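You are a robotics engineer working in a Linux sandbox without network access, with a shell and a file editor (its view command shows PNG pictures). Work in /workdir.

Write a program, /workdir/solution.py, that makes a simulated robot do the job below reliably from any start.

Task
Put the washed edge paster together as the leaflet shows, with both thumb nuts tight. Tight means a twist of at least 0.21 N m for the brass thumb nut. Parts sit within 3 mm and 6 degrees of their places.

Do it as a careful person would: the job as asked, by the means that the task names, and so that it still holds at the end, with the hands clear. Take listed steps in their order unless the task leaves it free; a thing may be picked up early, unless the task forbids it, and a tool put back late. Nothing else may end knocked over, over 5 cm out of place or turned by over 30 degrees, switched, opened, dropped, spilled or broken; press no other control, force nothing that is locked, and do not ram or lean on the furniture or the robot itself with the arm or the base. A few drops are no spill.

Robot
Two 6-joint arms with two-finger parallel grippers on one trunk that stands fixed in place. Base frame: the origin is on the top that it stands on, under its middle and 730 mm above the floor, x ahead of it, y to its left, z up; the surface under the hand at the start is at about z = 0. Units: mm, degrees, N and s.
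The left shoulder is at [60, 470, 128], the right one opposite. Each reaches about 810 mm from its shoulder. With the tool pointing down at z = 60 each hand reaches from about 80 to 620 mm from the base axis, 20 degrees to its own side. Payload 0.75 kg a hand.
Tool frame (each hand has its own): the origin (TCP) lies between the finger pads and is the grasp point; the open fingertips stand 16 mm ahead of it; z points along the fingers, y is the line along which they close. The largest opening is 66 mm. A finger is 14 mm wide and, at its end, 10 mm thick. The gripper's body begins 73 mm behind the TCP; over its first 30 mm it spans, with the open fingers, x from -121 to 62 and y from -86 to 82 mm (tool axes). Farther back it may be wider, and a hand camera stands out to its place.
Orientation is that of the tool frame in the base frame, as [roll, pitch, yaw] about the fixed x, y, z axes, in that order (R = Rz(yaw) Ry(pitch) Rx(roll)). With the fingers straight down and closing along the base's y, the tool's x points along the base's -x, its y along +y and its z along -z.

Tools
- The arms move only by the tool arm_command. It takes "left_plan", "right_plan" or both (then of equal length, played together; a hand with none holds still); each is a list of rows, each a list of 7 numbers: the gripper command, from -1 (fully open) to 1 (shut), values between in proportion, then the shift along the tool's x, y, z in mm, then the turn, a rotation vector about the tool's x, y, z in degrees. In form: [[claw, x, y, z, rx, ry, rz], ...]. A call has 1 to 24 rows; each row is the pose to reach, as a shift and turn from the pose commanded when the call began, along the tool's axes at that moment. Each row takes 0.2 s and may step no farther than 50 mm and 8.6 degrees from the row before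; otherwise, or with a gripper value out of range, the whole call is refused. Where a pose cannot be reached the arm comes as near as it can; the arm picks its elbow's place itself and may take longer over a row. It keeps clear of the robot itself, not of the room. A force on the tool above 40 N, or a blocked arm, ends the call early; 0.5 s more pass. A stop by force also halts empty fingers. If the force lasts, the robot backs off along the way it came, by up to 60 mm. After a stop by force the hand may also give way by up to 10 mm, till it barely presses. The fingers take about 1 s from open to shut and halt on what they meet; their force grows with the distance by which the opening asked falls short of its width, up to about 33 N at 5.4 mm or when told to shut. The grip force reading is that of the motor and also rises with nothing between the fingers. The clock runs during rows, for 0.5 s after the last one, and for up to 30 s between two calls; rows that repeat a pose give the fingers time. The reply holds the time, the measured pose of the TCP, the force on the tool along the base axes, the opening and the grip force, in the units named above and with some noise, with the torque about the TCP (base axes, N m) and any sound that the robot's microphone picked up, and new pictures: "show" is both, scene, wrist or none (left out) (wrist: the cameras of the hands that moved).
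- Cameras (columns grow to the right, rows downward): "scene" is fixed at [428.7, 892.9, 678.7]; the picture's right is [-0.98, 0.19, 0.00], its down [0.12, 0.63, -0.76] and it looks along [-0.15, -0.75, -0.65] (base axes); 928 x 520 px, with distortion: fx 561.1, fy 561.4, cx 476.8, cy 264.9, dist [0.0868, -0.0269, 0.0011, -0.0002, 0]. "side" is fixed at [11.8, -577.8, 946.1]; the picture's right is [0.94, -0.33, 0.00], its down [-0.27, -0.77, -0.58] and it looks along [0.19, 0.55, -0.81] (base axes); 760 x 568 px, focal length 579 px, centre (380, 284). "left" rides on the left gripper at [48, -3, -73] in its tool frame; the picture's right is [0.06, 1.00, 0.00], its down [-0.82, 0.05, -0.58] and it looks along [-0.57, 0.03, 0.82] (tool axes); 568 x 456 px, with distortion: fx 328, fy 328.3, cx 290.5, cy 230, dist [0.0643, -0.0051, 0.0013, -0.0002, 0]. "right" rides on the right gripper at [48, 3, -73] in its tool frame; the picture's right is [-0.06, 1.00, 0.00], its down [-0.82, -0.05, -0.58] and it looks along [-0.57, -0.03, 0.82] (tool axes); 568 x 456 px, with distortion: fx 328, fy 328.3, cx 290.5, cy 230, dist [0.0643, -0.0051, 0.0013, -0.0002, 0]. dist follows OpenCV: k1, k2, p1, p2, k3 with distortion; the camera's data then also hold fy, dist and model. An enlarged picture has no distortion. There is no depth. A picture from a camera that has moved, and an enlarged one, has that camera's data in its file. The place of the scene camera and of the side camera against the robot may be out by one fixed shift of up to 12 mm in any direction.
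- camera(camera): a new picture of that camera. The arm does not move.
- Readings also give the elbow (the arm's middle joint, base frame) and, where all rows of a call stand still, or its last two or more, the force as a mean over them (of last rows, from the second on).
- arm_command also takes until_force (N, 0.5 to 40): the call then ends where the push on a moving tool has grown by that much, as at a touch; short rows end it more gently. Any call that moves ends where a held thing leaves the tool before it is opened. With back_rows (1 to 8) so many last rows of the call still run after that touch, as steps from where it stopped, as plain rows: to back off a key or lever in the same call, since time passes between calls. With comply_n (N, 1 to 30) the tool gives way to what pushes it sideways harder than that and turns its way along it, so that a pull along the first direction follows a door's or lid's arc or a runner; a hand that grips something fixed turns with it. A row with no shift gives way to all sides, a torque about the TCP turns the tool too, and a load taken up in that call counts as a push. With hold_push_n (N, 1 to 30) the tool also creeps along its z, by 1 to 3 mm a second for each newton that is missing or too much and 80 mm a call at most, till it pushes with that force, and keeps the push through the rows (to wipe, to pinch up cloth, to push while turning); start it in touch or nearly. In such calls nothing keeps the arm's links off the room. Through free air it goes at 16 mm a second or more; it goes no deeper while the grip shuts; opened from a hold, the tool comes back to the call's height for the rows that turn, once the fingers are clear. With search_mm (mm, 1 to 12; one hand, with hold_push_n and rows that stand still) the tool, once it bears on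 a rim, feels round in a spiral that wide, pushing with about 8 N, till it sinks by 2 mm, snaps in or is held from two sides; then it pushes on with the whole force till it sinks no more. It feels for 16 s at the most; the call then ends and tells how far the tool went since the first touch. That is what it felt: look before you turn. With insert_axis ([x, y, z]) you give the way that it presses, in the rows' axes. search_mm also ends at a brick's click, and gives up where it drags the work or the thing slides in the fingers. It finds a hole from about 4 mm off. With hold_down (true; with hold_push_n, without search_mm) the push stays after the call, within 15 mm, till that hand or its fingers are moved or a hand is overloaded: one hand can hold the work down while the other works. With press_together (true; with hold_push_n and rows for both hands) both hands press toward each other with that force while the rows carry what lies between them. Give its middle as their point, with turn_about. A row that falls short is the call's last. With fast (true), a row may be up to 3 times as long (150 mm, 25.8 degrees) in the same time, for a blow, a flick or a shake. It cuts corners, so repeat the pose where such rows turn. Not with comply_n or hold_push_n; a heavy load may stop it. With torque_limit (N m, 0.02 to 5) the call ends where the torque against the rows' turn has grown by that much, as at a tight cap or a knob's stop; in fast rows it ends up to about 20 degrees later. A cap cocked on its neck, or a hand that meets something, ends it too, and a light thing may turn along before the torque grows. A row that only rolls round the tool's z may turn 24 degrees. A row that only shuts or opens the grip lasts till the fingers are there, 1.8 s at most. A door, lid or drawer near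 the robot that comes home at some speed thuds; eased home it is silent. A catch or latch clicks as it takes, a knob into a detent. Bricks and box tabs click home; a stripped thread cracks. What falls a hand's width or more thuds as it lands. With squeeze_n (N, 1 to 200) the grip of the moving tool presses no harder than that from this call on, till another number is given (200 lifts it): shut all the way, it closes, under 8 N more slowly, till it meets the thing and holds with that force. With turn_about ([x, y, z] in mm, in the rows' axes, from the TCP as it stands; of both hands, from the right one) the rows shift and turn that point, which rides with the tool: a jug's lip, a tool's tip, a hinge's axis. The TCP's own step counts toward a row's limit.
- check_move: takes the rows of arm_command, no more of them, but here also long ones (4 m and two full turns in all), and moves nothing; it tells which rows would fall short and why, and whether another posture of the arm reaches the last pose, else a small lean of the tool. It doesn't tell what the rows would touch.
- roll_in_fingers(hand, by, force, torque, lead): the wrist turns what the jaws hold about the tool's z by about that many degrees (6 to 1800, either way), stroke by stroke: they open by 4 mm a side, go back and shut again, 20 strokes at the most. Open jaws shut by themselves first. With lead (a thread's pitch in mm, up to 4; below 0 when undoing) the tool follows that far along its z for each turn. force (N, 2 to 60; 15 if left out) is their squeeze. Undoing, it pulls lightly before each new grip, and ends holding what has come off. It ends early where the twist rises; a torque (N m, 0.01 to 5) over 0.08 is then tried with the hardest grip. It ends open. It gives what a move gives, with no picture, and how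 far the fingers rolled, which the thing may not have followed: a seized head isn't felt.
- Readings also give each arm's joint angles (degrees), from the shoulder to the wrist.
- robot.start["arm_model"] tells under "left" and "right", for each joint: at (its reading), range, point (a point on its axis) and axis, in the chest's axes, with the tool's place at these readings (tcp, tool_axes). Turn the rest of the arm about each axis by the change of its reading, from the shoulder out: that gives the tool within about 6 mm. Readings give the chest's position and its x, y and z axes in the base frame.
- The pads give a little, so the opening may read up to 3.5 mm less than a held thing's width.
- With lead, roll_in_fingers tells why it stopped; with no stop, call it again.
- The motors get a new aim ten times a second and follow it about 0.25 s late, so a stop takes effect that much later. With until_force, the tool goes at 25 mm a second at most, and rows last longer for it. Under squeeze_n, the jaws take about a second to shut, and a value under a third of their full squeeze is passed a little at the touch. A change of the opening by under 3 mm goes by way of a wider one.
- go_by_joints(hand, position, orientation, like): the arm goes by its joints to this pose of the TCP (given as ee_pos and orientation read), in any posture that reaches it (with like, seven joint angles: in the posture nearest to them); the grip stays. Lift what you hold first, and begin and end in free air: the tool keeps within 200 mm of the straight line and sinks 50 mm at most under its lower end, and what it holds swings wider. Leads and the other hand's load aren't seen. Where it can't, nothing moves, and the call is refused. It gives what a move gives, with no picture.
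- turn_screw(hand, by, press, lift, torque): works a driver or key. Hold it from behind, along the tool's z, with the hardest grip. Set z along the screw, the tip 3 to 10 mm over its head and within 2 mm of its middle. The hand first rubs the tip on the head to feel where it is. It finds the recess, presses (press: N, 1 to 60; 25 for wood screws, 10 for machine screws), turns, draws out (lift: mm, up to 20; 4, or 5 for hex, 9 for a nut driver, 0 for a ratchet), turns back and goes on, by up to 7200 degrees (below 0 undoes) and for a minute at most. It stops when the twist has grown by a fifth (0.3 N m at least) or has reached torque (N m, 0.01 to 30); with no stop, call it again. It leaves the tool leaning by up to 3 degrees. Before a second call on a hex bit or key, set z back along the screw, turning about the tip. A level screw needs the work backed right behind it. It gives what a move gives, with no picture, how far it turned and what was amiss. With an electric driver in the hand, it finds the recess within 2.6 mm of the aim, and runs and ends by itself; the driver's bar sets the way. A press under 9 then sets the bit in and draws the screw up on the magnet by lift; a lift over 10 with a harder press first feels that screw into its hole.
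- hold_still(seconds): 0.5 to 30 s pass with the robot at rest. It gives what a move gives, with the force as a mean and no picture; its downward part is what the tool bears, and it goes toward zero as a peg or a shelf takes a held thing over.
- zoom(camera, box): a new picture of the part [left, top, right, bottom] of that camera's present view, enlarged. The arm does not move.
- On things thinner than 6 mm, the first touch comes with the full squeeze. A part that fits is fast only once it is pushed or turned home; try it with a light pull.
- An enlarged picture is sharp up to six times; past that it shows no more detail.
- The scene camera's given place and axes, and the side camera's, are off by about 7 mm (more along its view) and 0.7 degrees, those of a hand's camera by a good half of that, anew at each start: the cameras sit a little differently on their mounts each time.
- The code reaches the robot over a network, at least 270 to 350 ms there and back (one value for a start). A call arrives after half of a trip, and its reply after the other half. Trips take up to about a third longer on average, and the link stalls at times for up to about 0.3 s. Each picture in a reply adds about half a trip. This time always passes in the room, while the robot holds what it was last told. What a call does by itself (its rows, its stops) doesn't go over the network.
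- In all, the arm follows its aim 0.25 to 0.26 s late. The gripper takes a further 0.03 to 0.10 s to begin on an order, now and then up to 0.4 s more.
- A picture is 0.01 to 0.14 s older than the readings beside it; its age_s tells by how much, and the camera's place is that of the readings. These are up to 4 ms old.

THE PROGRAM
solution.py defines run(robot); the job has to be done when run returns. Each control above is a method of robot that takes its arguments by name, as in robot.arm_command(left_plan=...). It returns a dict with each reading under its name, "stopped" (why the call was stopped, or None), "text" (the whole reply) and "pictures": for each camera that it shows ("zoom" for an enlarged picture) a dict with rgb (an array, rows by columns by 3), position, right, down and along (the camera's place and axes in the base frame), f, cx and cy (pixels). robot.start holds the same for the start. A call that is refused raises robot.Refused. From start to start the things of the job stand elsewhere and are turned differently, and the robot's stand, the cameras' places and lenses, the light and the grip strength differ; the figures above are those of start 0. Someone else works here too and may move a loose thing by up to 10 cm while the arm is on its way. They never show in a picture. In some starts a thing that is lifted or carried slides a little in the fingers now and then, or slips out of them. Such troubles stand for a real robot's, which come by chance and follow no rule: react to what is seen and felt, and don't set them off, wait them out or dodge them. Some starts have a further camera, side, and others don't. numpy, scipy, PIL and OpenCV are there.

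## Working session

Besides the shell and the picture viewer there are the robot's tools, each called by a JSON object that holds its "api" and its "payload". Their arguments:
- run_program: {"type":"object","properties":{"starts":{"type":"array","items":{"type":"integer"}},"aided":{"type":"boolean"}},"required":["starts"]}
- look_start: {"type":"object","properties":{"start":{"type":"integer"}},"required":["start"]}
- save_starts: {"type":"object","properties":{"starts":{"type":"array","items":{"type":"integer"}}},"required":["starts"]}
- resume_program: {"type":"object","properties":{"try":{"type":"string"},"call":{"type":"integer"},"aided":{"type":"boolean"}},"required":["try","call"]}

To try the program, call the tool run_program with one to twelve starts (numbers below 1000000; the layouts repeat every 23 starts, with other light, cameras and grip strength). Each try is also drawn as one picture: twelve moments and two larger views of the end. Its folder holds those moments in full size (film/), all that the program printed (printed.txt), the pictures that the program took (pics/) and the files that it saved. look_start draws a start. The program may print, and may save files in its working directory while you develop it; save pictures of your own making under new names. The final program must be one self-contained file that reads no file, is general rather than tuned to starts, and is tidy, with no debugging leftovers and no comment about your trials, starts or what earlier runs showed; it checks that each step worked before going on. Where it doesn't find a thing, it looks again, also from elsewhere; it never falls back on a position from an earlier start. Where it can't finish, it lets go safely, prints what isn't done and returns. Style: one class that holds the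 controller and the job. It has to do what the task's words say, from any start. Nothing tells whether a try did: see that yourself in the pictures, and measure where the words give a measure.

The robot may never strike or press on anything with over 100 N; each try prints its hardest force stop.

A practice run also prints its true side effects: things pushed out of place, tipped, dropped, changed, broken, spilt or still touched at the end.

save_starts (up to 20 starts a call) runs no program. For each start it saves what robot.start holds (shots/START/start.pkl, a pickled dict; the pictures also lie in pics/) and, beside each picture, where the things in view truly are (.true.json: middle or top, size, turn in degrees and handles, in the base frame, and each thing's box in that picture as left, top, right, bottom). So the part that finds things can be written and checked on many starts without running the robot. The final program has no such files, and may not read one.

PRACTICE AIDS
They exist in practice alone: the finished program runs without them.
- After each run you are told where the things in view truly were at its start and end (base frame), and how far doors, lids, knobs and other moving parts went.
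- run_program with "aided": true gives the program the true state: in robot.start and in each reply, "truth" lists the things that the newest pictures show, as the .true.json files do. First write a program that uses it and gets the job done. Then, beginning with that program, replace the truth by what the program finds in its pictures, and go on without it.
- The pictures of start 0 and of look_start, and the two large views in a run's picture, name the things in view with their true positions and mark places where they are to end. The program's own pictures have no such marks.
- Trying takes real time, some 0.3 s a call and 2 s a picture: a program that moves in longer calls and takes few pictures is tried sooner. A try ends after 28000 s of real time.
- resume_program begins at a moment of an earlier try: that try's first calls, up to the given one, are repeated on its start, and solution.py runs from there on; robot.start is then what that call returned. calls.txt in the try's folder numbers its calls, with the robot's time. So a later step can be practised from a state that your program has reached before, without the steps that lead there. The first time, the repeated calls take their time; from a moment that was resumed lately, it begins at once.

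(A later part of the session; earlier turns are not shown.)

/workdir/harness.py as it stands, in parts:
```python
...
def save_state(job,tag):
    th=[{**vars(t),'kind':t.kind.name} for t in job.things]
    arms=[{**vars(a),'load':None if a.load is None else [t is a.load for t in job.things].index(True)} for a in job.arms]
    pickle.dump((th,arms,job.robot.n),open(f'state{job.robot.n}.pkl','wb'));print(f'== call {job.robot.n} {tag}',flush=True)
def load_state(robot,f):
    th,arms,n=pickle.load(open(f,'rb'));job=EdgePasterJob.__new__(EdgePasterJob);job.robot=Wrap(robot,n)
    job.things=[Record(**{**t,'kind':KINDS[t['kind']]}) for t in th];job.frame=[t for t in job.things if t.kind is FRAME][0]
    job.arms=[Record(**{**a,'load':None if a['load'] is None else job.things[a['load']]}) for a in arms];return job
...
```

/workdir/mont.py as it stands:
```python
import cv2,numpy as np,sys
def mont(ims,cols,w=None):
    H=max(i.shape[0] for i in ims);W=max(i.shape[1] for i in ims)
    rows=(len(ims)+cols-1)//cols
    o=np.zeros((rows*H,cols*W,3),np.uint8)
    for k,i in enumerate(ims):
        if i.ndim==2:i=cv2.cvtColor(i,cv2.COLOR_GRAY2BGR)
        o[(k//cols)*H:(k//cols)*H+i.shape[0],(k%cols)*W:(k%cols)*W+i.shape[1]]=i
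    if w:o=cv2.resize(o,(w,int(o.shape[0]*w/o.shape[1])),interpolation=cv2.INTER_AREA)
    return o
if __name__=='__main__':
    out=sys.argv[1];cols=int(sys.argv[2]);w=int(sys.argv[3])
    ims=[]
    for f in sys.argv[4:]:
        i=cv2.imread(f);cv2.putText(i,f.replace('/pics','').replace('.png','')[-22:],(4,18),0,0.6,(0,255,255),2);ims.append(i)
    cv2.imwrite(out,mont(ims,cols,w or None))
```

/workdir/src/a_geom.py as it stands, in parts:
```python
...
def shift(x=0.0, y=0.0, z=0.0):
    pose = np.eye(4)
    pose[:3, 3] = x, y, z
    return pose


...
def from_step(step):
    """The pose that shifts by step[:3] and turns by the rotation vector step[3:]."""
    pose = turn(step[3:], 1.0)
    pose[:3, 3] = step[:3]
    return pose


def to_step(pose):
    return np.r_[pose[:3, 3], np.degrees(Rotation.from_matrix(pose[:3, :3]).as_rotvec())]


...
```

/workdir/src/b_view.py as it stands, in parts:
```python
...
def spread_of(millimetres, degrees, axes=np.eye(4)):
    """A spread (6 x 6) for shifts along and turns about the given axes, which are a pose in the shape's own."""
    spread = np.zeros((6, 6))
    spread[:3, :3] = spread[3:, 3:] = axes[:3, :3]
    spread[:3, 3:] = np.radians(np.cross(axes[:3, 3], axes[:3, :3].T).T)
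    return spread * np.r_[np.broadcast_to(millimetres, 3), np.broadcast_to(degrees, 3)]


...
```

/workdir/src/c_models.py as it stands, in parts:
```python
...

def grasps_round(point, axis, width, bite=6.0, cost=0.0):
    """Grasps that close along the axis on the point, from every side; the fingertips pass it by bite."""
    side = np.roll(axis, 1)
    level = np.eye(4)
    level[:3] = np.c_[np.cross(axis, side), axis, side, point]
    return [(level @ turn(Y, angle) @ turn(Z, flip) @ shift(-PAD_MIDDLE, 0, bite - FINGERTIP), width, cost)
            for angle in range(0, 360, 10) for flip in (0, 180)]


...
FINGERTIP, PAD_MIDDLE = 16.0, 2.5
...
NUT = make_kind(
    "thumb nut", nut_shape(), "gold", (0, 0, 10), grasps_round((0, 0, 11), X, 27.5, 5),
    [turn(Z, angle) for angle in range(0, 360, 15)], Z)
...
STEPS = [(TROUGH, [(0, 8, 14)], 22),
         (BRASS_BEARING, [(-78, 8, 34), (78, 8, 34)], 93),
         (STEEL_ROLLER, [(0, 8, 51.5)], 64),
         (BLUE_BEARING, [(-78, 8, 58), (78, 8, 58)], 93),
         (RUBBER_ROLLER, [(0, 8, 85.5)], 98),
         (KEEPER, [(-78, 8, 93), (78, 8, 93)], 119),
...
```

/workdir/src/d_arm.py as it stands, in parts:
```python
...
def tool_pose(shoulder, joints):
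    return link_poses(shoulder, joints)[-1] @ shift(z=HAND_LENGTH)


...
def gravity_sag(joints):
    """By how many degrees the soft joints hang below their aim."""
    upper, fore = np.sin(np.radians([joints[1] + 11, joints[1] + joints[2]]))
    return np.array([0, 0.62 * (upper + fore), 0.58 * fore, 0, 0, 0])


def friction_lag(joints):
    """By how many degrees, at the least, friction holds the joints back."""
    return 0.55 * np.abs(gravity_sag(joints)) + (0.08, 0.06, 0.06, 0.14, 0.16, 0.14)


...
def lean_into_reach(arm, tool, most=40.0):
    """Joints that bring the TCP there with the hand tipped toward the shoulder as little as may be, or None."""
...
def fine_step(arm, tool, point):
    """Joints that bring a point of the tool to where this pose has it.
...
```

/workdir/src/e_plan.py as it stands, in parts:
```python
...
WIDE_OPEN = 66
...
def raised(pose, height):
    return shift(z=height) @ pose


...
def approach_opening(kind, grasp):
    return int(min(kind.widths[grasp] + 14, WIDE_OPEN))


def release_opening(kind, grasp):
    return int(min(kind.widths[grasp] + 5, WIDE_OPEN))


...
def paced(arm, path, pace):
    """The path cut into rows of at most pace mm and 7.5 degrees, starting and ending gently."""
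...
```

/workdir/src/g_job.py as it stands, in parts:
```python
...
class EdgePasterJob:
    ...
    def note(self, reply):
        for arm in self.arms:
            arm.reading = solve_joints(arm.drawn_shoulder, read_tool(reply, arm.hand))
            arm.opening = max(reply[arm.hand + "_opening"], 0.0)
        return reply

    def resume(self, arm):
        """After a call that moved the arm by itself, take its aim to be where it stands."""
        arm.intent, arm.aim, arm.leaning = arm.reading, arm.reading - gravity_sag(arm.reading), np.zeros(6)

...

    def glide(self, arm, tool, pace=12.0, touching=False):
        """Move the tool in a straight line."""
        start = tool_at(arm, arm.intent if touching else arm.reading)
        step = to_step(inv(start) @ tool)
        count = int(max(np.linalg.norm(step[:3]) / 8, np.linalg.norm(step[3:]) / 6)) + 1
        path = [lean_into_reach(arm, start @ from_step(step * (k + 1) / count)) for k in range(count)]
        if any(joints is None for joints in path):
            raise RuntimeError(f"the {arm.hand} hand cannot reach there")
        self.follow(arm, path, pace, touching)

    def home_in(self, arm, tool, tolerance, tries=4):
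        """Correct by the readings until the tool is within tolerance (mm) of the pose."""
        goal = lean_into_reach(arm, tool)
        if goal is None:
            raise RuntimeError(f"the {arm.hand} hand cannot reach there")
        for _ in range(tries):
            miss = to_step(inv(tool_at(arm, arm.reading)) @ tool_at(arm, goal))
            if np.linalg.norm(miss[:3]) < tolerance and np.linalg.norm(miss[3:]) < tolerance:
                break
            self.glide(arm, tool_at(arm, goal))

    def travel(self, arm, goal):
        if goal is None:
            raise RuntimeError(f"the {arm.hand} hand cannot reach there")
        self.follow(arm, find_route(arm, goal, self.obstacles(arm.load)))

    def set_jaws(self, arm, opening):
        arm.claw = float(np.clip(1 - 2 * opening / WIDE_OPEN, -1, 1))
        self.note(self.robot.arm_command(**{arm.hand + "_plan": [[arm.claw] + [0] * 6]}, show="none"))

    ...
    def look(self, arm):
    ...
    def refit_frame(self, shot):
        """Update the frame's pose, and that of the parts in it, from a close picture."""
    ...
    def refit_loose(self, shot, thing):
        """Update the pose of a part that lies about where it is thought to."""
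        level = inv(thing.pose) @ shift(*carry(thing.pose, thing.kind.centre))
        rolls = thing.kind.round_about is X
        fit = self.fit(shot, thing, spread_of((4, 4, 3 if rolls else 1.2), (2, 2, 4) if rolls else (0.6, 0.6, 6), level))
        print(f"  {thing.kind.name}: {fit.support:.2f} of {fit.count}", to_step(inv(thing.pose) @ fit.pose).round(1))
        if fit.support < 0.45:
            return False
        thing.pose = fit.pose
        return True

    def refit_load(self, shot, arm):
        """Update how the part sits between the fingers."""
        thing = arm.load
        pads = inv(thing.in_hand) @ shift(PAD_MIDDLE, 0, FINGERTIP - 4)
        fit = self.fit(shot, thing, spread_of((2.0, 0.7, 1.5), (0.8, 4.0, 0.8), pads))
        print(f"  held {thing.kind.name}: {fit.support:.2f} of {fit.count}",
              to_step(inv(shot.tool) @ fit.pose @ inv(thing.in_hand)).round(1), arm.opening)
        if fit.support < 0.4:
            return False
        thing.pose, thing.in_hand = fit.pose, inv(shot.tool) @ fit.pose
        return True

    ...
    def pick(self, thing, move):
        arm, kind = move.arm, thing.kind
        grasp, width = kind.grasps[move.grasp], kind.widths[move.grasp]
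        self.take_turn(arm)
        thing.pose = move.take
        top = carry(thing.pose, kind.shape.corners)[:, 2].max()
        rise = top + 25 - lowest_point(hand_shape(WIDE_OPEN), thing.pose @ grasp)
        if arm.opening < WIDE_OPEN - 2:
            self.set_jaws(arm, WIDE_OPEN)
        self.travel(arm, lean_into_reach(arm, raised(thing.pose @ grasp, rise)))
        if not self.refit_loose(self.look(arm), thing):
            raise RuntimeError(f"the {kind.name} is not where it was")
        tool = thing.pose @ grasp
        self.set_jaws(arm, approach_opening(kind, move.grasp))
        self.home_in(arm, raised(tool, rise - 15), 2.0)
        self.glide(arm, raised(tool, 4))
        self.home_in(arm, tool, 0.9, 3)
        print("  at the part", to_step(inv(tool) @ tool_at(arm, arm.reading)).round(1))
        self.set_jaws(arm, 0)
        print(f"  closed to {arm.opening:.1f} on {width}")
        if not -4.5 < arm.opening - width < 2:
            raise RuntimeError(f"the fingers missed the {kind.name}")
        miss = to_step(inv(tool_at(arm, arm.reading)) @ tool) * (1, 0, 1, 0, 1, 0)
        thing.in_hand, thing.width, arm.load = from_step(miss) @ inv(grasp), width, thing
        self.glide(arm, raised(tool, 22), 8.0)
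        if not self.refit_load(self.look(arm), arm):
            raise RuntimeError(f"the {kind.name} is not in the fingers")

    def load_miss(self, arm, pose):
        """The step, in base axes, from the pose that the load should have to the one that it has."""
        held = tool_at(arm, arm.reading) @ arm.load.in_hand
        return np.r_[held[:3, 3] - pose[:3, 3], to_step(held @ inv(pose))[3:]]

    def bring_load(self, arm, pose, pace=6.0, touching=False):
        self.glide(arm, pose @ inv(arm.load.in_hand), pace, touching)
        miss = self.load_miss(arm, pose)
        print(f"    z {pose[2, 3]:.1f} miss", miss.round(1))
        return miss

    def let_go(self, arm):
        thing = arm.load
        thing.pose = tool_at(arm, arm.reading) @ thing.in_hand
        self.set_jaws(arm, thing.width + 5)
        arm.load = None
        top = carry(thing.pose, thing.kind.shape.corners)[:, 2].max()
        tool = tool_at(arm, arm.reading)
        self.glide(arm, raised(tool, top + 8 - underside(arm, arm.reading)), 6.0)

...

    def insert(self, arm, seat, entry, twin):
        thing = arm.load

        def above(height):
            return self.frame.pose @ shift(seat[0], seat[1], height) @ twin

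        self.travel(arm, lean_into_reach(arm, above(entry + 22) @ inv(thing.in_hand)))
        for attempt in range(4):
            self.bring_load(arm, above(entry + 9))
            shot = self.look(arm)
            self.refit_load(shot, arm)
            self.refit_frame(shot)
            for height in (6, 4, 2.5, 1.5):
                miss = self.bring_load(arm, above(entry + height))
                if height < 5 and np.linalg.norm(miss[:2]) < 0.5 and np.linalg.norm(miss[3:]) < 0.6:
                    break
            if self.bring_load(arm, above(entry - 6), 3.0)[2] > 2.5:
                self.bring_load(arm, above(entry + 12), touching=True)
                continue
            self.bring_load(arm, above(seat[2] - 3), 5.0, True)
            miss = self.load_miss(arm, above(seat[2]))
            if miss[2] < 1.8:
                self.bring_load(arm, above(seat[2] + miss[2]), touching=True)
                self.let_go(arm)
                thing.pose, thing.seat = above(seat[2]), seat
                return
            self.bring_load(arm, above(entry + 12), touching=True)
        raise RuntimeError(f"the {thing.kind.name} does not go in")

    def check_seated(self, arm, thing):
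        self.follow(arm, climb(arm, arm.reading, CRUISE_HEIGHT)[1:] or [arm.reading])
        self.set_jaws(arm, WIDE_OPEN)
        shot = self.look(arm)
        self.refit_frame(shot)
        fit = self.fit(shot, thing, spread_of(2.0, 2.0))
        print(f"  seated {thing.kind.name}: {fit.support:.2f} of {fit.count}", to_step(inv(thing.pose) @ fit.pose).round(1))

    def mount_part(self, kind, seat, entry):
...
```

{"api": "resume_program", "payload": {"try": "010_start1", "call": 113, "aided": true}}

```text
start 1: the program ran to its end; ended at 492 s after 81 calls; force stops 0; side effects: none; picture: runs/013_start1/film.png
truly, at the start (base frame, mm): edge paster frame middle [258.0, 18.0, 59.0], turned -174.0 degrees; white paste trough middle [294.0, 238.0, 13.0], turned 25.0 degrees; brass bearing middle [377.0, 366.0, 12.0], turned 37.0 degrees; blue bearing middle [167.0, 364.0, 17.0], turned -93.0 degrees; keeper plate middle [425.0, -7.0, 6.0], turned 124.0 degrees; brass bearing middle [477.0, 65.0, 12.0], turned -82.0 degrees; blue bearing middle [404.0, 167.0, 17.0], turned 2.0 degrees; keeper plate middle [200.0, -279.0, 6.0], turned -2.0 degrees; steel paste roller middle [394.0, -250.0, 34.0], turned -84.0 degrees; grey rubber roller middle [188.0, -175.0, 15.0], turned 178.0 degrees; red paste wiper middle [196.0, 202.0, 38.0], turned -109.0 degrees; yellow feed table middle [426.0, 255.0, 39.0], turned 19.0 degrees; brass thumb nut middle [305.0, -253.0, 9.0], turned -25.0 degrees; brass thumb nut middle [218.0, -108.0, 9.0], turned -156.0 degrees; roller cradle middle [428.0, -236.0, 18.0], turned -84.0 degrees; leaflet middle [624.0, 6.0, 133.0], turned -90.0 degrees
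truly, at the end (base frame, mm): edge paster frame middle [258.0, 17.0, 59.0], turned -174.0 degrees; white paste trough middle [259.0, 10.0, 27.0], turned 7.0 degrees; brass bearing middle [181.0, 1.0, 46.0], turned 6.0 degrees; blue bearing middle [167.0, 364.0, 17.0], turned -93.0 degrees; keeper plate middle [425.0, -7.0, 6.0], turned 124.0 degrees; brass bearing middle [337.0, 18.0, 46.0], turned 6.0 degrees; blue bearing middle [404.0, 167.0, 17.0], turned 2.0 degrees; keeper plate middle [200.0, -279.0, 6.0], turned -2.0 degrees; steel paste roller middle [394.0, -250.0, 34.0], turned -84.0 degrees; grey rubber roller middle [188.0, -175.0, 15.0], turned 178.0 degrees; red paste wiper middle [262.0, -24.0, 51.0], turned -174.0 degrees; yellow feed table middle [254.0, 60.0, 53.0], turned -174.0 degrees; brass thumb nut middle [305.0, -253.0, 9.0], turned -25.0 degrees; brass thumb nut middle [218.0, -108.0, 9.0], turned -156.0 degrees; roller cradle middle [428.0, -236.0, 18.0], turned -84.0 degrees; brown bag bundle middle [190.0, -700.0, 71.0], turned -90.0 degrees
87  1.49]
    z 35.3 miss [ 0.5  0.1 -0.5 -0.2  0.   0.1]
[9]  held feed table: 0.86 of 400 [-0.3 -0.  -0.5 -0.1  3.7 -0. ] 7.5
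[10]  frame: 0.70 of 184 [ 0.  -0.4 -0.1 -0.1 -0.  -0. ]
    z 30.9 miss [ 2.5 -0.   1.4  0.2 -0.2  0.2]
    z 27.9 miss [-0.4  0.2  1.   0.1  0.1 -0.2]
(0, 0) 18.6 the left tool went since the first touch: [0.1, -3.3, -0.2] [2.1, -4.6, 7.2] [-0.31  4.68  1.75]
[11]  frame: 0.70 of 400 [ 0.1  0.  -0.3 -0.1 -0.1 -0. ]
[12]  seated feed table: 0.86 of 400 [-0.2 -0.8  2.3  0.2  0.1  0.1]
wiper left True 0.11059688114232116
[13]  wiper: 0.89 of 323 [ 0.2  0.4 -0.7 -0.2  0.  -0.3]
  at the part [0.5 0.2 0.1 0.3 0.  0.2]
  closed to 9.1 on 10
[14]  held wiper: 0.84 of 169 [ 1.2  0.2 -0.3 -0.6  0.3 -0.4] 9.1
== call 166 over
    z 34.7 miss [ 1.6 -1.1  4.6 -0.4  0.  -0.2]
[15]  held wiper: 0.76 of 171 [-0.5 -0.   0.1 -0.1  0.6  0.1] 9.1
[16]  frame: 0.95 of 49 [ 0.3 -0.4 -0.3 -0.1 -0.  -0.1]
    z 30.7 miss [-1.7 -1.4 -0.4 -0.  -0.1  0.2]
    z 27.7 miss [ 0.9  1.4 -1.4  0.3  0.1 -0.2]
(2, 0) 17.9 the left tool went since the first touch: [5.2, 0.4, -9.7] stopped in row 2 (left hand): it sank and bears again, or is held from two sides; the commanded pose is now the measured one [0.4, -1.8, 2.1] [-4.26  1.41  2.2 ]
    z 34.7 miss [ 0.9 -0.8  3.6 -0.6  0.1  0.3]
[17]  held wiper: 0.83 of 145 [ 0.8 -0.  -0.1  0.3 -3.2  0.2] 9.1
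[18]  frame: 0.89 of 55 [ 0.   0.4 -0.8 -0.3 -0.  -0.1]
    z 30.0 miss [-0.8 -1.   3.2  0.   0.2 -0.4]
    z 27.0 miss [ 0.7 -0.1 -0.6  0.2 -0.5  0.1]
(0, 2) 18.4 the left tool went since the first touch: [-0.3, 5.6, -0.6] [-4.1, 2.5, 8.3] [-2.57 -0.52  1.05]
    z 34.0 miss [-1.1  1.3 -5.4  0.4  0.3 -0.2]
[19]  held wiper: 0.84 of 176 [-0.9  0.1 -0.3 -0.8  1.4 -0.7] 9.1
[20]  frame: 0.98 of 87 [-0.1 -0.  -0.9 -0.3 -0.  -0.3]
    z 29.9 miss [-0.3  0.7 -0.   0.4 -0.1  0.3]
    z 26.9 miss [ 0.2 -0.4 -1.8  0.1 -0.1 -0.1]
(-2, -2) 18.4 the left tool went since the first touch: [-0.2, 0.6, -1.2] [-7.3, 5.1, 4.0] [-2.28  1.77  1.62]
    z 33.9 miss [ 0.2  0.3 -3.4  0.3  0.1  0.1]
[21]  held wiper: 0.74 of 171 [ 0.1 -0.   0.   0.4  0.4  0.4] 9.1
[22]  frame: 0.98 of 60 [-0.4  0.  -0.5 -0.2 -0.   0. ]
    z 30.4 miss [-1.6  0.7 -4.3  0.8  0.3 -0.3]
    z 27.4 miss [ 0.3  0.   0.1 -0.1 -0.1 -0. ]
(0, 0) 18.7 the left tool went since the first touch: [-1.9, 4.4, -0.3] [1.0, 2.1, 9.9] [-0.95  0.22  0.78]
[23]  frame: 0.73 of 400 [ 0.5  0.  -0.1 -0.1  0.1  0.3]
[24]  seated wiper: 0.97 of 326 [ 0.5  0.6  1.5  4.8 -0.8 -0.2]
```

```bash
cd /workdir; head -30 runs/013_start1/printed.txt | cut -c1-260; python3 mont.py v/a.jpg 2 1500 runs/013_start1/fit004.jpg runs/013_start1/fit012.jpg runs/013_start1/fit022.jpg runs/013_start1/fit024.jpg
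```

```text
feed table left True 0.06332434054997974
[1]  feed table: 0.85 of 400 [ 0.3 -0.2  1.4  0.1  0.  -0.4]
  at the part [-1.2 -0.3  1.  -0.2 -0.1  0.1]
  closed to 7.5 on 8
[2]  held feed table: 0.81 of 400 [ 0.4  0.1 -0.2 -0.   0.1 -0.1] 7.5
== call 128 over
    z 34.7 miss [ 0.6  0.8 -0.9 -0.1 -0.2 -0.2]
[3]  held feed table: 0.88 of 400 [-0.   0.1 -0.3  0.1  0.2 -0.1] 7.5
[4]  frame: 0.76 of 209 [ 0.5  0.2  0.1 -0.1 -0.2 -0.3]
    z 31.1 miss [ 0.1  0.4  0.3 -0.   0.   0.3]
    z 28.1 miss [-0.  -0.3 -0.1  0.2  0.2 -0.1]
(2, 0) 18.4 the left tool went since the first touch: [0.5, 0.6, -0.3] [-7.4, 7.9, 10.8] [-0.42 -0.4   1.56]
    z 35.1 miss [-0.7  0.7 -2.7  0.3  0.2 -0.1]
[5]  held feed table: 0.87 of 400 [-0.   0.  -0.3  0.1  0.9 -0.5] 7.5
[6]  frame: 0.77 of 224 [-0.2 -0.8  0.3 -0.2  0.   0.4]
    z 31.4 miss [ 0.1 -0.7 -0.6  0.3  0.2  0.1]
    z 28.4 miss [-0.1  0.4 -0.3 -0.   0.1  0.1]
(0, 2) 6.7 the left tool went since the first touch: [0.0, 0.7, -10.3] stopped in row 2 (left hand): it sank and bears again, or is held from two sides; the commanded pose is now the measured one [-1.3, 2.6, 0.6] [-0.84  2.    1.4 ]
    z 35.4 miss [-0.4 -0.1  4.6 -0.3 -0.5 -0. ]
[7]  held feed table: 0.88 of 400 [-0.1  0.  -0.1  0.2  1.9  0.3] 7.5
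[8]  frame: 0.76 of 199 [-0.1  0.5  0.2 -0.1  0.  -0. ]
    z 31.3 miss [ 0.6 -0.2 -1.4  0.2  0.1 -0.1]
    z 28.3 miss [-0.2  1.5 -1.3  0.2  0.1 -0.1]
(-2, -2) 18.6 the left tool went since the first touch: [0.0, -4.1, -0.3] [0.6, -3.7, 10.3] [-0.85  3.87  1.49]
    z 35.3 miss [ 0.5  0.1 -0.5 -0.2  0.   0.1]
[9]  held feed table: 0.86 of 400 [-0.3 -0.  -0.5 -0.1  3.7 -0. ] 7.5
[10]  frame: 0.70 of 184 [ 0.  -0.4 -0.1 -0.1 -0.  -0. ]
    z 30.9 miss [ 2.5 -0.   1.4  0.2 -0.2  0.2]
    z 27.9 miss [-0.4  0.2  1.   0.1  0.1 -0.2]
(0, 0) 18.6 the left tool went since the first touch: [0.1, -3.3, -0.2] [2.1, -4.6, 7.2] [-0.31  4.68  1.75]
```

View /workdir/v/a.jpg

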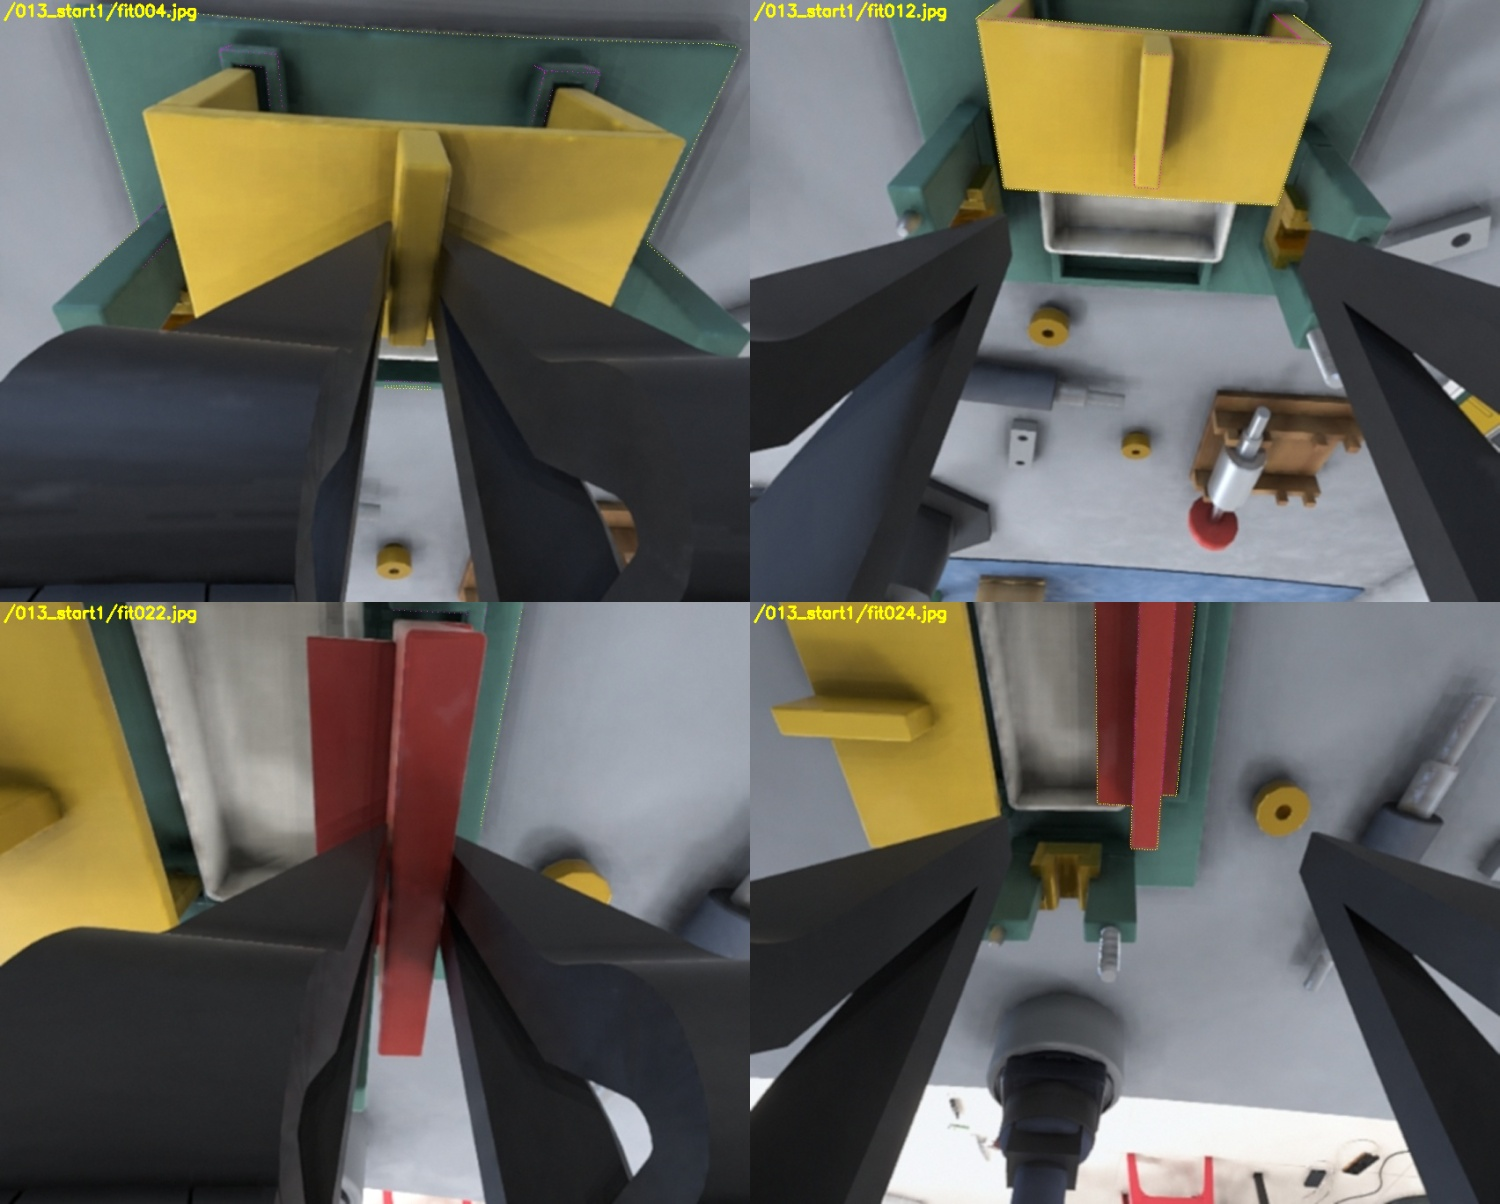

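```bash
cd /workdir; python3 - <<'E'
p='src/c_models.py';s=open(p).read()
s=s.replace('''def grasps_round(point, axis, width, bite=6.0, cost=0.0):''','''def grasps_round(point, axis, width, bite=6.0, cost=0.0, across=2.5):''')
s=s.replace("shift(-PAD_MIDDLE, 0, bite - FINGERTIP)","shift(-across, 0, bite - FINGERTIP)")
s=s.replace("grasps_round((0, 0, 11), X, 27.5, 5),","grasps_round((0, 0, 11), X, 27.5, 5, across=0.0),")
open(p,'w').write(s)
p='src/e_plan.py';s=open(p).read()
s=s.replace("return int(min(kind.widths[grasp] + 5, WIDE_OPEN))","return int(max(kind.widths[grasp] + 5, 22))")
s=s.replace("return int(min(kind.widths[grasp] + 14, WIDE_OPEN))","return int(np.clip(kind.widths[grasp] + 14, 26, WIDE_OPEN))")
open(p,'w').write(s)
p='src/g_job.py';s=open(p).read()
a=s.index("    def resume(self, arm):");b=s.index("    def glide(")
s=s[:a]+'''    def resume(self, arm, reply):
        """After a call that moved the arm by itself, take its aim to be where it stands."""
        sag = gravity_sag(arm.reading)
        measured = "commanded pose is now the measured one" in reply["text"]
        arm.intent, arm.aim = arm.reading, arm.reading - (0 if measured else sag)
        arm.leaning = np.sign(sag) * measured

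    def send(self, arm, aims, pace):
        aims = paced(arm, np.array(aims), pace)
        for first in range(0, len(aims) - 1, 22):
            back = inv(tool_pose(arm.drawn_shoulder, aims[first]))
            rows = [[arm.claw] + to_step(back @ tool_pose(arm.drawn_shoulder, aim)).tolist()
                    for aim in aims[first + 1:first + 23]]
            reply = self.note(self.robot.arm_command(**{arm.hand + "_plan": rows}, show="none"))
            if reply["stopped"]:
                self.resume(arm, reply)
                raise RuntimeError(f"the {arm.hand} hand was stopped: {reply['stopped']}")
        arm.aim = aims[-1]

    def follow(self, arm, path, pace=30.0, touching=False):
        """Lead the joints along a path, at most pace mm a row, aiming past it by their sag and friction.

        In free air the path starts from the readings. In touch it starts from what was last intended, so that
        the arm keeps pressing."""
        if not touching:
            arm.intent = arm.reading
        aims = [arm.aim]
        for joints in path:
            leaning = np.where(np.abs(joints - arm.intent) > 0.03, np.sign(joints - arm.intent), arm.leaning)
            slack = (leaning - arm.leaning) * friction_lag(joints)
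            if np.any(slack) and len(aims) == 1:
                aims.append(aims[-1] + 0.8 * slack)
                slack *= 0.2
            aims.append(aims[-1] + joints - arm.intent + slack + gravity_sag(arm.intent) - gravity_sag(joints))
            arm.intent, arm.leaning = joints, leaning
        self.send(arm, aims, pace)

    def relax(self, arm):
        """Stop pressing, so that the hand does not spring away when it lets go."""
        self.send(arm, [arm.aim, arm.reading - gravity_sag(arm.reading)], 8.0)
        arm.intent, arm.leaning = arm.reading, np.zeros(6)

'''+s[b:]
s=s.replace("spread_of((4, 4, 3 if rolls else 1.2), (2, 2, 4) if rolls else (0.6, 0.6, 6), level)","spread_of((4, 4, 0.5), (1, 1, 4) if rolls else (0.4, 0.4, 6), level)")
s=s.replace("spread_of((2.0, 0.7, 1.5), (0.8, 4.0, 0.8), pads)","spread_of((1.5, 0.5, 0.6), (0.6, 3.0, 0.6), pads)")
s=s.replace("thing.in_hand, thing.width, arm.load = from_step(miss) @ inv(grasp), width, thing","thing.in_hand, thing.grasp, arm.load = from_step(miss) @ inv(grasp), move.grasp, thing")
s=s.replace("        self.set_jaws(arm, thing.width + 5)\n","        self.relax(arm)\n        self.set_jaws(arm, release_opening(thing.kind, thing.grasp))\n")
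s=s.replace('''        self.home_in(arm, raised(tool, rise - 15), 2.0)
        self.glide(arm, raised(tool, 4))
        self.home_in(arm, tool, 0.9, 3)
''','''        for height in (rise - 12, 6, 2):
            self.glide(arm, raised(tool, height))
        self.ease(arm, raised(tool, 0.4))
''')
a=s.index("    def home_in(");b=s.index("    def travel(")
s=s[:a]+'''    def ease(self, arm, tool, point=FINGERTIP * Z):
        """Make a last small correction."""
        goal = fine_step(arm, tool, point)
        if goal is None:
            raise RuntimeError(f"the {arm.hand} hand cannot reach there")
        self.follow(arm, [goal], 6.0)

'''+s[b:]
a=s.index("    def insert(");b=s.index("    def check_seated(")
s=s[:a]+'''    def line_up(self, arm, place):
        """Bring the load to 2 mm over the place, looking on the way. place gives the pose for a height."""
        self.bring_load(arm, place(10))
        shot = self.look(arm)
        self.refit_load(shot, arm)
        self.refit_frame(shot)
        self.bring_load(arm, place(6))
        for height in (3.5, 2.5, 2.0):
            self.ease(arm, place(height) @ inv(arm.load.in_hand), arm.load.in_hand[:3, 3])
            miss = self.load_miss(arm, place(height))
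            print(f"    ease {height} miss", miss.round(1))
            if np.linalg.norm(miss[:2]) < 0.6:
                break

    def insert(self, arm, seat, entry, twin):
        thing = arm.load

        def above(height):
            return self.frame.pose @ shift(seat[0], seat[1], height) @ twin

        self.travel(arm, lean_into_reach(arm, above(entry + 24) @ inv(thing.in_hand)))
        for attempt in range(4):
            self.line_up(arm, lambda height: above(entry + height))
            if self.bring_load(arm, above(entry - 6), 3.0)[2] < 3:
                self.bring_load(arm, above(seat[2] - 3), 5.0, True)
                if self.load_miss(arm, above(seat[2]))[2] < 2.2:
                    self.let_go(arm)
                    thing.pose, thing.seat = above(seat[2]), seat
                    return
            self.bring_load(arm, above(entry + 16), touching=True)
        raise RuntimeError(f"the {thing.kind.name} does not go in")

'''+s[b:]
s=s.replace('''        if not self.refit_loose(self.look(arm), thing):
            raise RuntimeError(f"the {kind.name} is not where it was")
''','''        if not self.refit_loose(self.look(arm), thing):
            raise RuntimeError(f"the {kind.name} is not where it was")
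''')
open(p,'w').write(s)
E
cat > solution.py <<'E'
exec(open('/workdir/harness.py').read())
def run(robot):
    job=load_state(robot,'/workdir/runs/010_start1/state113.pkl')
    try:
        for kind,seats,entry in STEPS[2:6]:
            for seat in seats:
                job.mount_part(kind,seat,entry);save_state(job,kind.name)
    except Exception: traceback.print_exc()
E
```

```text
(no output)
```

{"api": "resume_program", "payload": {"try": "010_start1", "call": 113, "aided": true}}

```text
start 1: the program ran to its end; ended at 587 s after 199 calls; force stops 0; side effects: none; picture: runs/014_start1/film.png
truly, at the start (base frame, mm): edge paster frame middle [258.0, 18.0, 59.0], turned -174.0 degrees; white paste trough middle [294.0, 238.0, 13.0], turned 25.0 degrees; brass bearing middle [377.0, 366.0, 12.0], turned 37.0 degrees; blue bearing middle [167.0, 364.0, 17.0], turned -93.0 degrees; keeper plate middle [425.0, -7.0, 6.0], turned 124.0 degrees; brass bearing middle [477.0, 65.0, 12.0], turned -82.0 degrees; blue bearing middle [404.0, 167.0, 17.0], turned 2.0 degrees; keeper plate middle [200.0, -279.0, 6.0], turned -2.0 degrees; steel paste roller middle [394.0, -250.0, 34.0], turned -84.0 degrees; grey rubber roller middle [188.0, -175.0, 15.0], turned 178.0 degrees; red paste wiper middle [196.0, 202.0, 38.0], turned -109.0 degrees; yellow feed table middle [426.0, 255.0, 39.0], turned 19.0 degrees; brass thumb nut middle [305.0, -253.0, 9.0], turned -25.0 degrees; brass thumb nut middle [218.0, -108.0, 9.0], turned -156.0 degrees; roller cradle middle [428.0, -236.0, 18.0], turned -84.0 degrees; leaflet middle [624.0, 6.0, 133.0], turned -90.0 degrees
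truly, at the end (base frame, mm): edge paster frame middle [258.0, 18.0, 59.0], turned -174.0 degrees; white paste trough middle [259.0, 9.0, 27.0], turned 6.0 degrees; brass bearing middle [181.0, 1.0, 46.0], turned 6.0 degrees; blue bearing middle [181.0, 1.0, 75.0], turned 6.0 degrees; keeper plate middle [336.0, 17.0, 99.0], turned -174.0 degrees; brass bearing middle [337.0, 19.0, 46.0], turned 6.0 degrees; blue bearing middle [337.0, 18.0, 75.0], turned 6.0 degrees; keeper plate middle [181.0, 2.0, 99.0], turned 7.0 degrees; steel paste roller middle [250.0, 9.0, 52.0], turned -174.0 degrees; grey rubber roller middle [258.0, 9.0, 86.0], turned 6.0 degrees; red paste wiper middle [196.0, 202.0, 38.0], turned -109.0 degrees; yellow feed table middle [426.0, 255.0, 39.0], turned 19.0 degrees; brass thumb nut middle [305.0, -253.0, 9.0], turned -25.0 degrees; brass thumb nut middle [218.0, -108.0, 9.0], turned -156.0 degrees; letter a block middle [323.0, 586.0, 14.0], turned -90.0 degrees; letter e block middle [255.0, 586.0, 14.0], turned -96.0 degrees
ase 3.5 miss [ 1.8 -0.5 -2.7 -0.4 -0.  -0.3]
    ease 2.5 miss [ 0.2  0.3 -1.5  0.1  0.3  0.1]
    z 125.9 miss [ 0.2  0.4  5.5  0.5 -0.3  0.1]
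    z 147.9 miss [-1.1 -0.6  4.8  0.6 -0.4  0. ]
    z 141.9 miss [-1.1  0.6  0.5  0.1  0.1  0.1]
[35]  held keeper plate: 0.72 of 292 [-0.  -0.  -0.1 -0.1  0.2 -0. ] 20.9
[36]  frame: 0.85 of 202 [ 0.3  2.8  0.7  0.1  0.5 -0.1]
    z 138.4 miss [ 1.2  0.8 -4.7 -0.4  0.2 -0. ]
    ease 3.5 miss [ 0.3 -0.8 -0.3 -0.1  0.  -0. ]
    ease 2.5 miss [-0.  -0.7  1.1  0.   0.1 -0. ]
    ease 2.0 miss [-0.6  0.8  1.8  0.5  0.4  0. ]
    z 126.4 miss [ 0.1 -0.   4.4  0.6 -0.4  0.3]
    z 148.4 miss [ 0.7 -0.5  3.7  0.2 -0.5 -0.2]
    z 142.4 miss [-1.8  0.9 -3.8 -0.1  0.3  0.3]
[37]  held keeper plate: 0.75 of 292 [ 0.  -0.   0.  -0.2 -0.2 -0. ] 20.9
[38]  frame: 0.89 of 189 [-0.1 -0.   0.5  0.2  0.5  0. ]
    z 138.2 miss [ 0.4 -0.4 -0.9 -0.3  0.2  0.1]
    ease 3.5 miss [ 1.   0.4  1.3  0.1  0.  -0.2]
    ease 2.5 miss [ 0.2 -0.4 -0.9  0.   0.1  0. ]
    z 126.2 miss [0.5 0.1 1.4 0.1 0.1 0.2]
    z 103.2 miss [ 0.4  0.3  2.7  0.4 -0.1  0.3]
[39]  frame: 0.75 of 400 [ 0.3 -0.3 -0.2 -0.2  0.1  0.2]
[40]  seated keeper plate: 0.87 of 323 [ 0.6 -0.6 -0.9 -1.2  0.1 -0.1]
== call 280 keeper plate
keeper plate: right hand, cost 1.0, to the frame
[41]  keeper plate: 0.87 of 395 [-0.9 -0.7  0.5  0.5  0.   0.3]
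  at the part [ 1.3  1.3  0.8 -0.3  0.3 -0. ]
  closed to 20.8 on 22
[42]  held keeper plate: 0.79 of 319 [-0.7 -0.1  1.2  0.1 -0.4  0.2] 20.8
    z 140.7 miss [-0.7  1.6  0.9  0.1  0.2  0. ]
[43]  held keeper plate: 0.75 of 319 [ 0.5  0.1 -1.3  0.4  1.2  0.5] 20.8
[44]  frame: 0.67 of 127 [ 0.2  2.1  0.6 -0.2  0.1  0.2]
    z 137.4 miss [-1.3  0.5 -4.4 -0.4 -0.  -0.1]
    ease 3.5 miss [ 0.6 -0.4 -0.7 -0.1  0.1 -0. ]
    ease 2.5 miss [ 0.2 -0.4  0.9  0.2  0.2 -0. ]
    z 125.4 miss [ 1.5 -0.1  5.   0.5 -0.1  0. ]
    z 147.4 miss [ 1.2 -0.4  0.3 -0.   0.1 -0.1]
    z 141.4 miss [ 1.1 -0.9  0.3 -0.   0.1 -0.1]
[45]  held keeper plate: 0.77 of 318 [ 1.4  0.2 -1.1  0.2 -0.5 -0.2] 20.8
[46]  frame: 0.77 of 85 [-0.3 -2.   0.1 -0.1 -0.  -0.5]
    z 137.1 miss [-1.8 -0.3  2.   0.3 -0.4  0.1]
    ease 3.5 miss [-0.3  2.7  2.1  0.6  0.1  0.1]
    ease 2.5 miss [ 0.5  0.3 -1.1 -0.2  0.2 -0.1]
    z 125.1 miss [ 0.7 -1.1 -1.6 -0.3 -0.1 -0. ]
    z 102.1 miss [ 0.2 -0.   3.6  0.2 -0.3  0. ]
[47]  frame: 0.70 of 334 [0.2 0.4 0.2 0.  0.  0. ]
[48]  seated keeper plate: 0.91 of 347 [-0.  -1.  -0.2 -2.7  0.7 -0.6]
== call 312 keeper plate
```

```bash
cd /workdir; cat runs/014_start1/printed.txt | cut -c1-160 | sed 's/  */ /g'
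```

```text
steel roller: right hand, cost 0.6, to the frame
[1] steel roller: 0.67 of 400 [0.4 0.8 0.3 0. 0.1 0.3]
 at the part [-0.1 0.1 -0.3 -0.2 0. -0.1]
 closed to 35.3 on 36
[2] held steel roller: 0.62 of 400 [-1. -0.4 0.6 -0.2 -0.4 -0. ] 35.3
 z 73.7 miss [-1.2 0.3 -1.6 -0.1 0.2 0. ]
[3] held steel roller: 0.74 of 340 [ 1.6 0.2 -1.6 -0.1 0.8 0.3] 35.3
[4] frame: 0.73 of 339 [ 0.1 -0.1 0.4 -0.3 0.1 0.1]
 z 70.3 miss [-0.5 0.3 -1.7 -0.2 0.2 -0.2]
 ease 3.5 miss [ 1.1 -0.8 -2. -0.3 -0.3 -0. ]
 ease 2.5 miss [ 0.2 0.2 -1.3 0.1 -0.1 -0. ]
 z 58.3 miss [-0.9 0.8 5.3 0.5 0.2 0.1]
 z 80.3 miss [-1.7 -1.2 -1.8 -0.3 0.4 0.1]
 z 74.3 miss [ 0.7 0.5 4. 0.4 -0.1 -0. ]
[5] held steel roller: 0.69 of 377 [ 0.3 0. -0.2 -0. 0.1 -0. ] 35.3
[6] frame: 0.75 of 337 [ 0.6 -0.3 0.5 -0.3 0.1 -0.1]
 z 70.4 miss [ 1.1 1.7 5.1 0.6 -0.5 0.2]
 ease 3.5 miss [-0.7 -0.8 -1.3 -0.1 -0. -0.2]
 ease 2.5 miss [-0. -1.4 -3.4 -0.5 -0.2 -0. ]
 ease 2.0 miss [-0.5 -0.3 -3.1 -0.2 0.1 -0. ]
 z 58.4 miss [ 0.5 2.5 2.9 0.7 -0.3 0.1]
 z 48.9 miss [ 2.6 1.1 3.8 0.7 -0.3 -0. ]
[7] frame: 0.74 of 400 [ 0. 0.2 -0.4 -0.1 0.3 0. ]
[8] seated steel roller: 0.89 of 400 [-1.8 0.7 -1.2 0.2 -0.2 0.3]
== call 148 steel roller
blue bearing: left hand, cost 0.2, to the frame
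[9] blue bearing: 0.76 of 400 [-1.3 -0. -0.3 0. -0. -0.4]
 at the part [ 0.8 0.4 0.1 -0. -0.1 0. ]
 closed to 25.0 on 26
[10] held blue bearing: 0.73 of 400 [ 0.6 0.3 -0.1 0.2 0. 0.1] 25.0
 z 102.9 miss [ 0.9 1.5 -5.3 0.2 0.1 -0.1]
[11] held blue bearing: 0.80 of 400 [-0. -0. -0. -0.1 0.3 -0.1] 25.0
[12] frame: 0.55 of 289 [-0.7 -0.1 0.6 0.2 0. -0. ]
 z 99.7 miss [-0.5 0.4 -5.1 0.4 0.4 0.1]
 ease 3.5 miss [ 0.6 1. 0.2 -0. 0. 0.1]
 ease 2.5 miss [-0.6 0.2 1.4 -0.4 0.4 0.1]
 ease 2.0 miss [-0.5 0.2 2.6 -0.4 0.3 0.1]
 z 87.7 miss [-0.2 -2.3 4.6 -0.4 -0.4 -0. ]
 z 109.7 miss [ 0.3 -1.4 3. -0.2 -0.3 0.1]
 z 103.7 miss [-0.9 0.3 -3.6 0.3 -0.1 -0.3]
[13] held blue bearing: 0.79 of 400 [ 0. -0. -0. -0.1 0.1 -0.1] 25.0
[14] frame: 0.64 of 271 [ 0.3 -0.1 0.3 0.1 0.1 -0.1]
 z 99.5 miss [ 0.3 0.6 1.3 -0.1 0.2 -0.1]
 ease 3.5 miss [-0.9 -0.3 2. -0.2 0.5 0.2]
 ease 2.5 miss [ 1.6 -1.3 -1.6 -0.3 0. -0.1]
 ease 2.0 miss [ 0.1 1.2 -2.9 0.3 0.4 0.2]
 z 87.5 miss [-0. -0.1 1.6 -0.1 -0. 0.3]
 z 55.5 miss [ 1.3 0.7 4.9 -0.3 -0.3 0.2]
[15] frame: 0.67 of 400 [-0. -0.3 0.2 0. -0.1 0. ]
[16] seated blue bearing: 0.79 of 400 [-0.2 0.1 -0.3 0. -0.8 -0.1]
== call 183 blue bearing
blue bearing: left hand, cost 2.0, to the frame
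[17] blue bearing: 0.85 of 400 [-0.4 0. -0.4 0.1 0.1 -0.6]
 at the part [ 0.2 -0.1 -0.1 0. 0.1 -0.1]
 closed to 25.2 on 26
[18] held blue bearing: 0.89 of 400 [ 0.8 0.3 -0.5 -0. 0.5 0.2] 25.2
 z 103.3 miss [ 1. -0.4 -0. 0.1 0.2 0.4]
[19] held blue bearing: 0.86 of 400 [ 0.5 -0.1 -0.6 -0.3 0.4 0.1] 25.2
[20] frame: 0.55 of 400 [ 0.5 -0.3 1.2 -0.2 -0.2 0.1]
 z 100.5 miss [ 0.5 -0.6 -0.2 -0.1 -0. 0.3]
 ease 3.5 miss [-0.2 -0.3 1.2 -0.1 0. -0.1]
 z 88.5 miss [ 0.4 -0.3 -1.6 0. -0. 0.1]
 z 56.5 miss [ 0.5 -0.4 2.1 -0.2 -0.2 0.2]
[21] frame: 0.79 of 400 [-0.9 1.1 -0.5 -0. 0. 0.1]
[22] seated blue bearing: 0.82 of 400 [-0.7 0.4 0.8 0.6 -0.1 0.5]
== call 206 blue bearing
rubber roller: right hand, cost 0.1, to the frame
[23] rubber roller: 0.80 of 400 [-0.3 -0.6 -0.2 -0.1 0.1 0.7]
 at the part [ 0.1 -0.4 0.5 -0. 0. -0.2]
 closed to 29.2 on 30
[24] held rubber roller: 0.88 of 312 [-0.2 -0.1 -0.2 -0. 0. -0. ] 29.2
 z 107.5 miss [-0.4 0.6 -0.9 0.1 0.2 0. ]
[25] held rubber roller: 0.85 of 313 [ 0.9 -0. -0.3 -0. -0.7 0. ] 29.2
[26] frame: 0.84 of 324 [ 0.9 -0.3 -0.1 -0.3 0. -0.3]
 z 103.9 miss [ 0.6 -0.2 -3.2 -0.8 0.4 0. ]
 ease 3.5 miss [ 0.1 0. -2.8 -0.3 -0.1 0. ]
 z 91.9 miss [ 0.3 0.5 2.7 0.3 -0.1 -0.3]
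 z 82.4 miss [ 0.5 0.2 4.5 0.8 -0.3 0.1]
[27] frame: 0.78 of 400 [-0.1 0. -0.5 -0.1 0.2 0.2]
[28] seated rubber roller: 0.83 of 383 [ 0.9 -0.3 -1.1 1.6 -0.2 0. ]
== call 231 rubber roller
keeper plate: right hand, cost 1.8, to the frame
[29] keeper plate: 0.98 of 364 [-0.3 -0.6 -0.4 -0.2 0. 0.2]
 at the part [-0.2 -0.6 -3.7 0.2 0.3 -0.2]
 closed to 20.9 on 22
[30] held keeper plate: 0.89 of 322 [ 0.5 -0.1 -0.8 0.2 1.2 0.3] 20.9
 z 140.8 miss [ -1.5 0.9 -11.7 -0.6 0.5 0. ]
[31] held keeper plate: 0.75 of 292 [ 1.5 -0. -0.1 -0.3 -4.9 0. ] 20.9
[32] frame: 0.85 of 158 [-0.7 0.3 0.5 -0. 0.3 0.1]
 z 138.0 miss [ 0.5 0.7 -4.8 -0.7 0.3 -0.1]
 ease 3.5 miss [ 0.8 0.4 -0.2 -0. 0.3 -0.1]
 ease 2.5 miss [ 0.4 -0.5 0.2 0.1 0.2 -0.1]
 ease 2.0 miss [ 0.1 -0.6 0.2 0.4 0.1 0.1]
 z 126.0 miss [-0.6 0.3 3.2 0.3 -0.2 0.2]
 z 148.0 miss [-1. -0.6 4.3 0.2 -0.2 0.1]
 z 142.0 miss [ 0.1 0.1 -1.6 0. -0.1 -0.1]
[33] held keeper plate: 0.77 of 292 [ 0.1 0. 0.1 -0.3 -0.3 -0.1] 20.9
[34] frame: 0.69 of 247 [ 0. -2.9 0.5 -0. 0.3 -0. ]
 z 137.9 miss [-0.9 0.5 1.2 -0. 0.3 0.1]
 ease 3.5 miss [ 1.8 -0.5 -2.7 -0.4 -0. -0.3]
 ease 2.5 miss [ 0.2 0.3 -1.5 0.1 0.3 0.1]
 z 125.9 miss [ 0.2 0.4 5.5 0.5 -0.3 0.1]
 z 147.9 miss [-1.1 -0.6 4.8 0.6 -0.4 0. ]
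 z 141.9 miss [-1.1 0.6 0.5 0.1 0.1 0.1]
[35] held keeper plate: 0.72 of 292 [-0. -0. -0.1 -0.1 0.2 -0. ] 20.9
[36] frame: 0.85 of 202 [ 0.3 2.8 0.7 0.1 0.5 -0.1]
 z 138.4 miss [ 1.2 0.8 -4.7 -0.4 0.2 -0. ]
 ease 3.5 miss [ 0.3 -0.8 -0.3 -0.1 0. -0. ]
 ease 2.5 miss [-0. -0.7 1.1 0. 0.1 -0. ]
 ease 2.0 miss [-0.6 0.8 1.8 0.5 0.4 0. ]
 z 126.4 miss [ 0.1 -0. 4.4 0.6 -0.4 0.3]
 z 148.4 miss [ 0.7 -0.5 3.7 0.2 -0.5 -0.2]
 z 142.4 miss [-1.8 0.9 -3.8 -0.1 0.3 0.3]
[37] held keeper plate: 0.75 of 292 [ 0. -0. 0. -0.2 -0.2 -0. ] 20.9
[38] frame: 0.89 of 189 [-0.1 -0. 0.5 0.2 0.5 0. ]
 z 138.2 miss [ 0.4 -0.4 -0.9 -0.3 0.2 0.1]
 ease 3.5 miss [ 1. 0.4 1.3 0.1 0. -0.2]
 ease 2.5 miss [ 0.2 -0.4 -0.9 0. 0.1 0. ]
 z 126.2 miss [0.5 0.1 1.4 0.1 0.1 0.2]
 z 103.2 miss [ 0.4 0.3 2.7 0.4 -0.1 0.3]
[39] frame: 0.75 of 400 [ 0.3 -0.3 -0.2 -0.2 0.1 0.2]
[40] seated keeper plate: 0.87 of 323 [ 0.6 -0.6 -0.9 -1.2 0.1 -0.1]
== call 280 keeper plate
keeper plate: right hand, cost 1.0, to the frame
[41] keeper plate: 0.87 of 395 [-0.9 -0.7 0.5 0.5 0. 0.3]
 at the part [ 1.3 1.3 0.8 -0.3 0.3 -0. ]
 closed to 20.8 on 22
[42] held keeper plate: 0.79 of 319 [-0.7 -0.1 1.2 0.1 -0.4 0.2] 20.8
 z 140.7 miss [-0.7 1.6 0.9 0.1 0.2 0. ]
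[43] held keeper plate: 0.75 of 319 [ 0.5 0.1 -1.3 0.4 1.2 0.5] 20.8
[44] frame: 0.67 of 127 [ 0.2 2.1 0.6 -0.2 0.1 0.2]
 z 137.4 miss [-1.3 0.5 -4.4 -0.4 -0. -0.1]
 ease 3.5 miss [ 0.6 -0.4 -0.7 -0.1 0.1 -0. ]
 ease 2.5 miss [ 0.2 -0.4 0.9 0.2 0.2 -0. ]
 z 125.4 miss [ 1.5 -0.1 5. 0.5 -0.1 0. ]
 z 147.4 miss [ 1.2 -0.4 0.3 -0. 0.1 -0.1]
 z 141.4 miss [ 1.1 -0.9 0.3 -0. 0.1 -0.1]
[45] held keeper plate: 0.77 of 318 [ 1.4 0.2 -1.1 0.2 -0.5 -0.2] 20.8
[46] frame: 0.77 of 85 [-0.3 -2. 0.1 -0.1 -0. -0.5]
 z 137.1 miss [-1.8 -0.3 2. 0.3 -0.4 0.1]
 ease 3.5 miss [-0.3 2.7 2.1 0.6 0.1 0.1]
 ease 2.5 miss [ 0.5 0.3 -1.1 -0.2 0.2 -0.1]
 z 125.1 miss [ 0.7 -1.1 -1.6 -0.3 -0.1 -0. ]
 z 102.1 miss [ 0.2 -0. 3.6 0.2 -0.3 0. ]
[47] frame: 0.70 of 334 [0.2 0.4 0.2 0. 0. 0. ]
[48] seated keeper plate: 0.91 of 347 [-0. -1. -0.2 -2.7 0.7 -0.6]
== call 312 keeper plate
```

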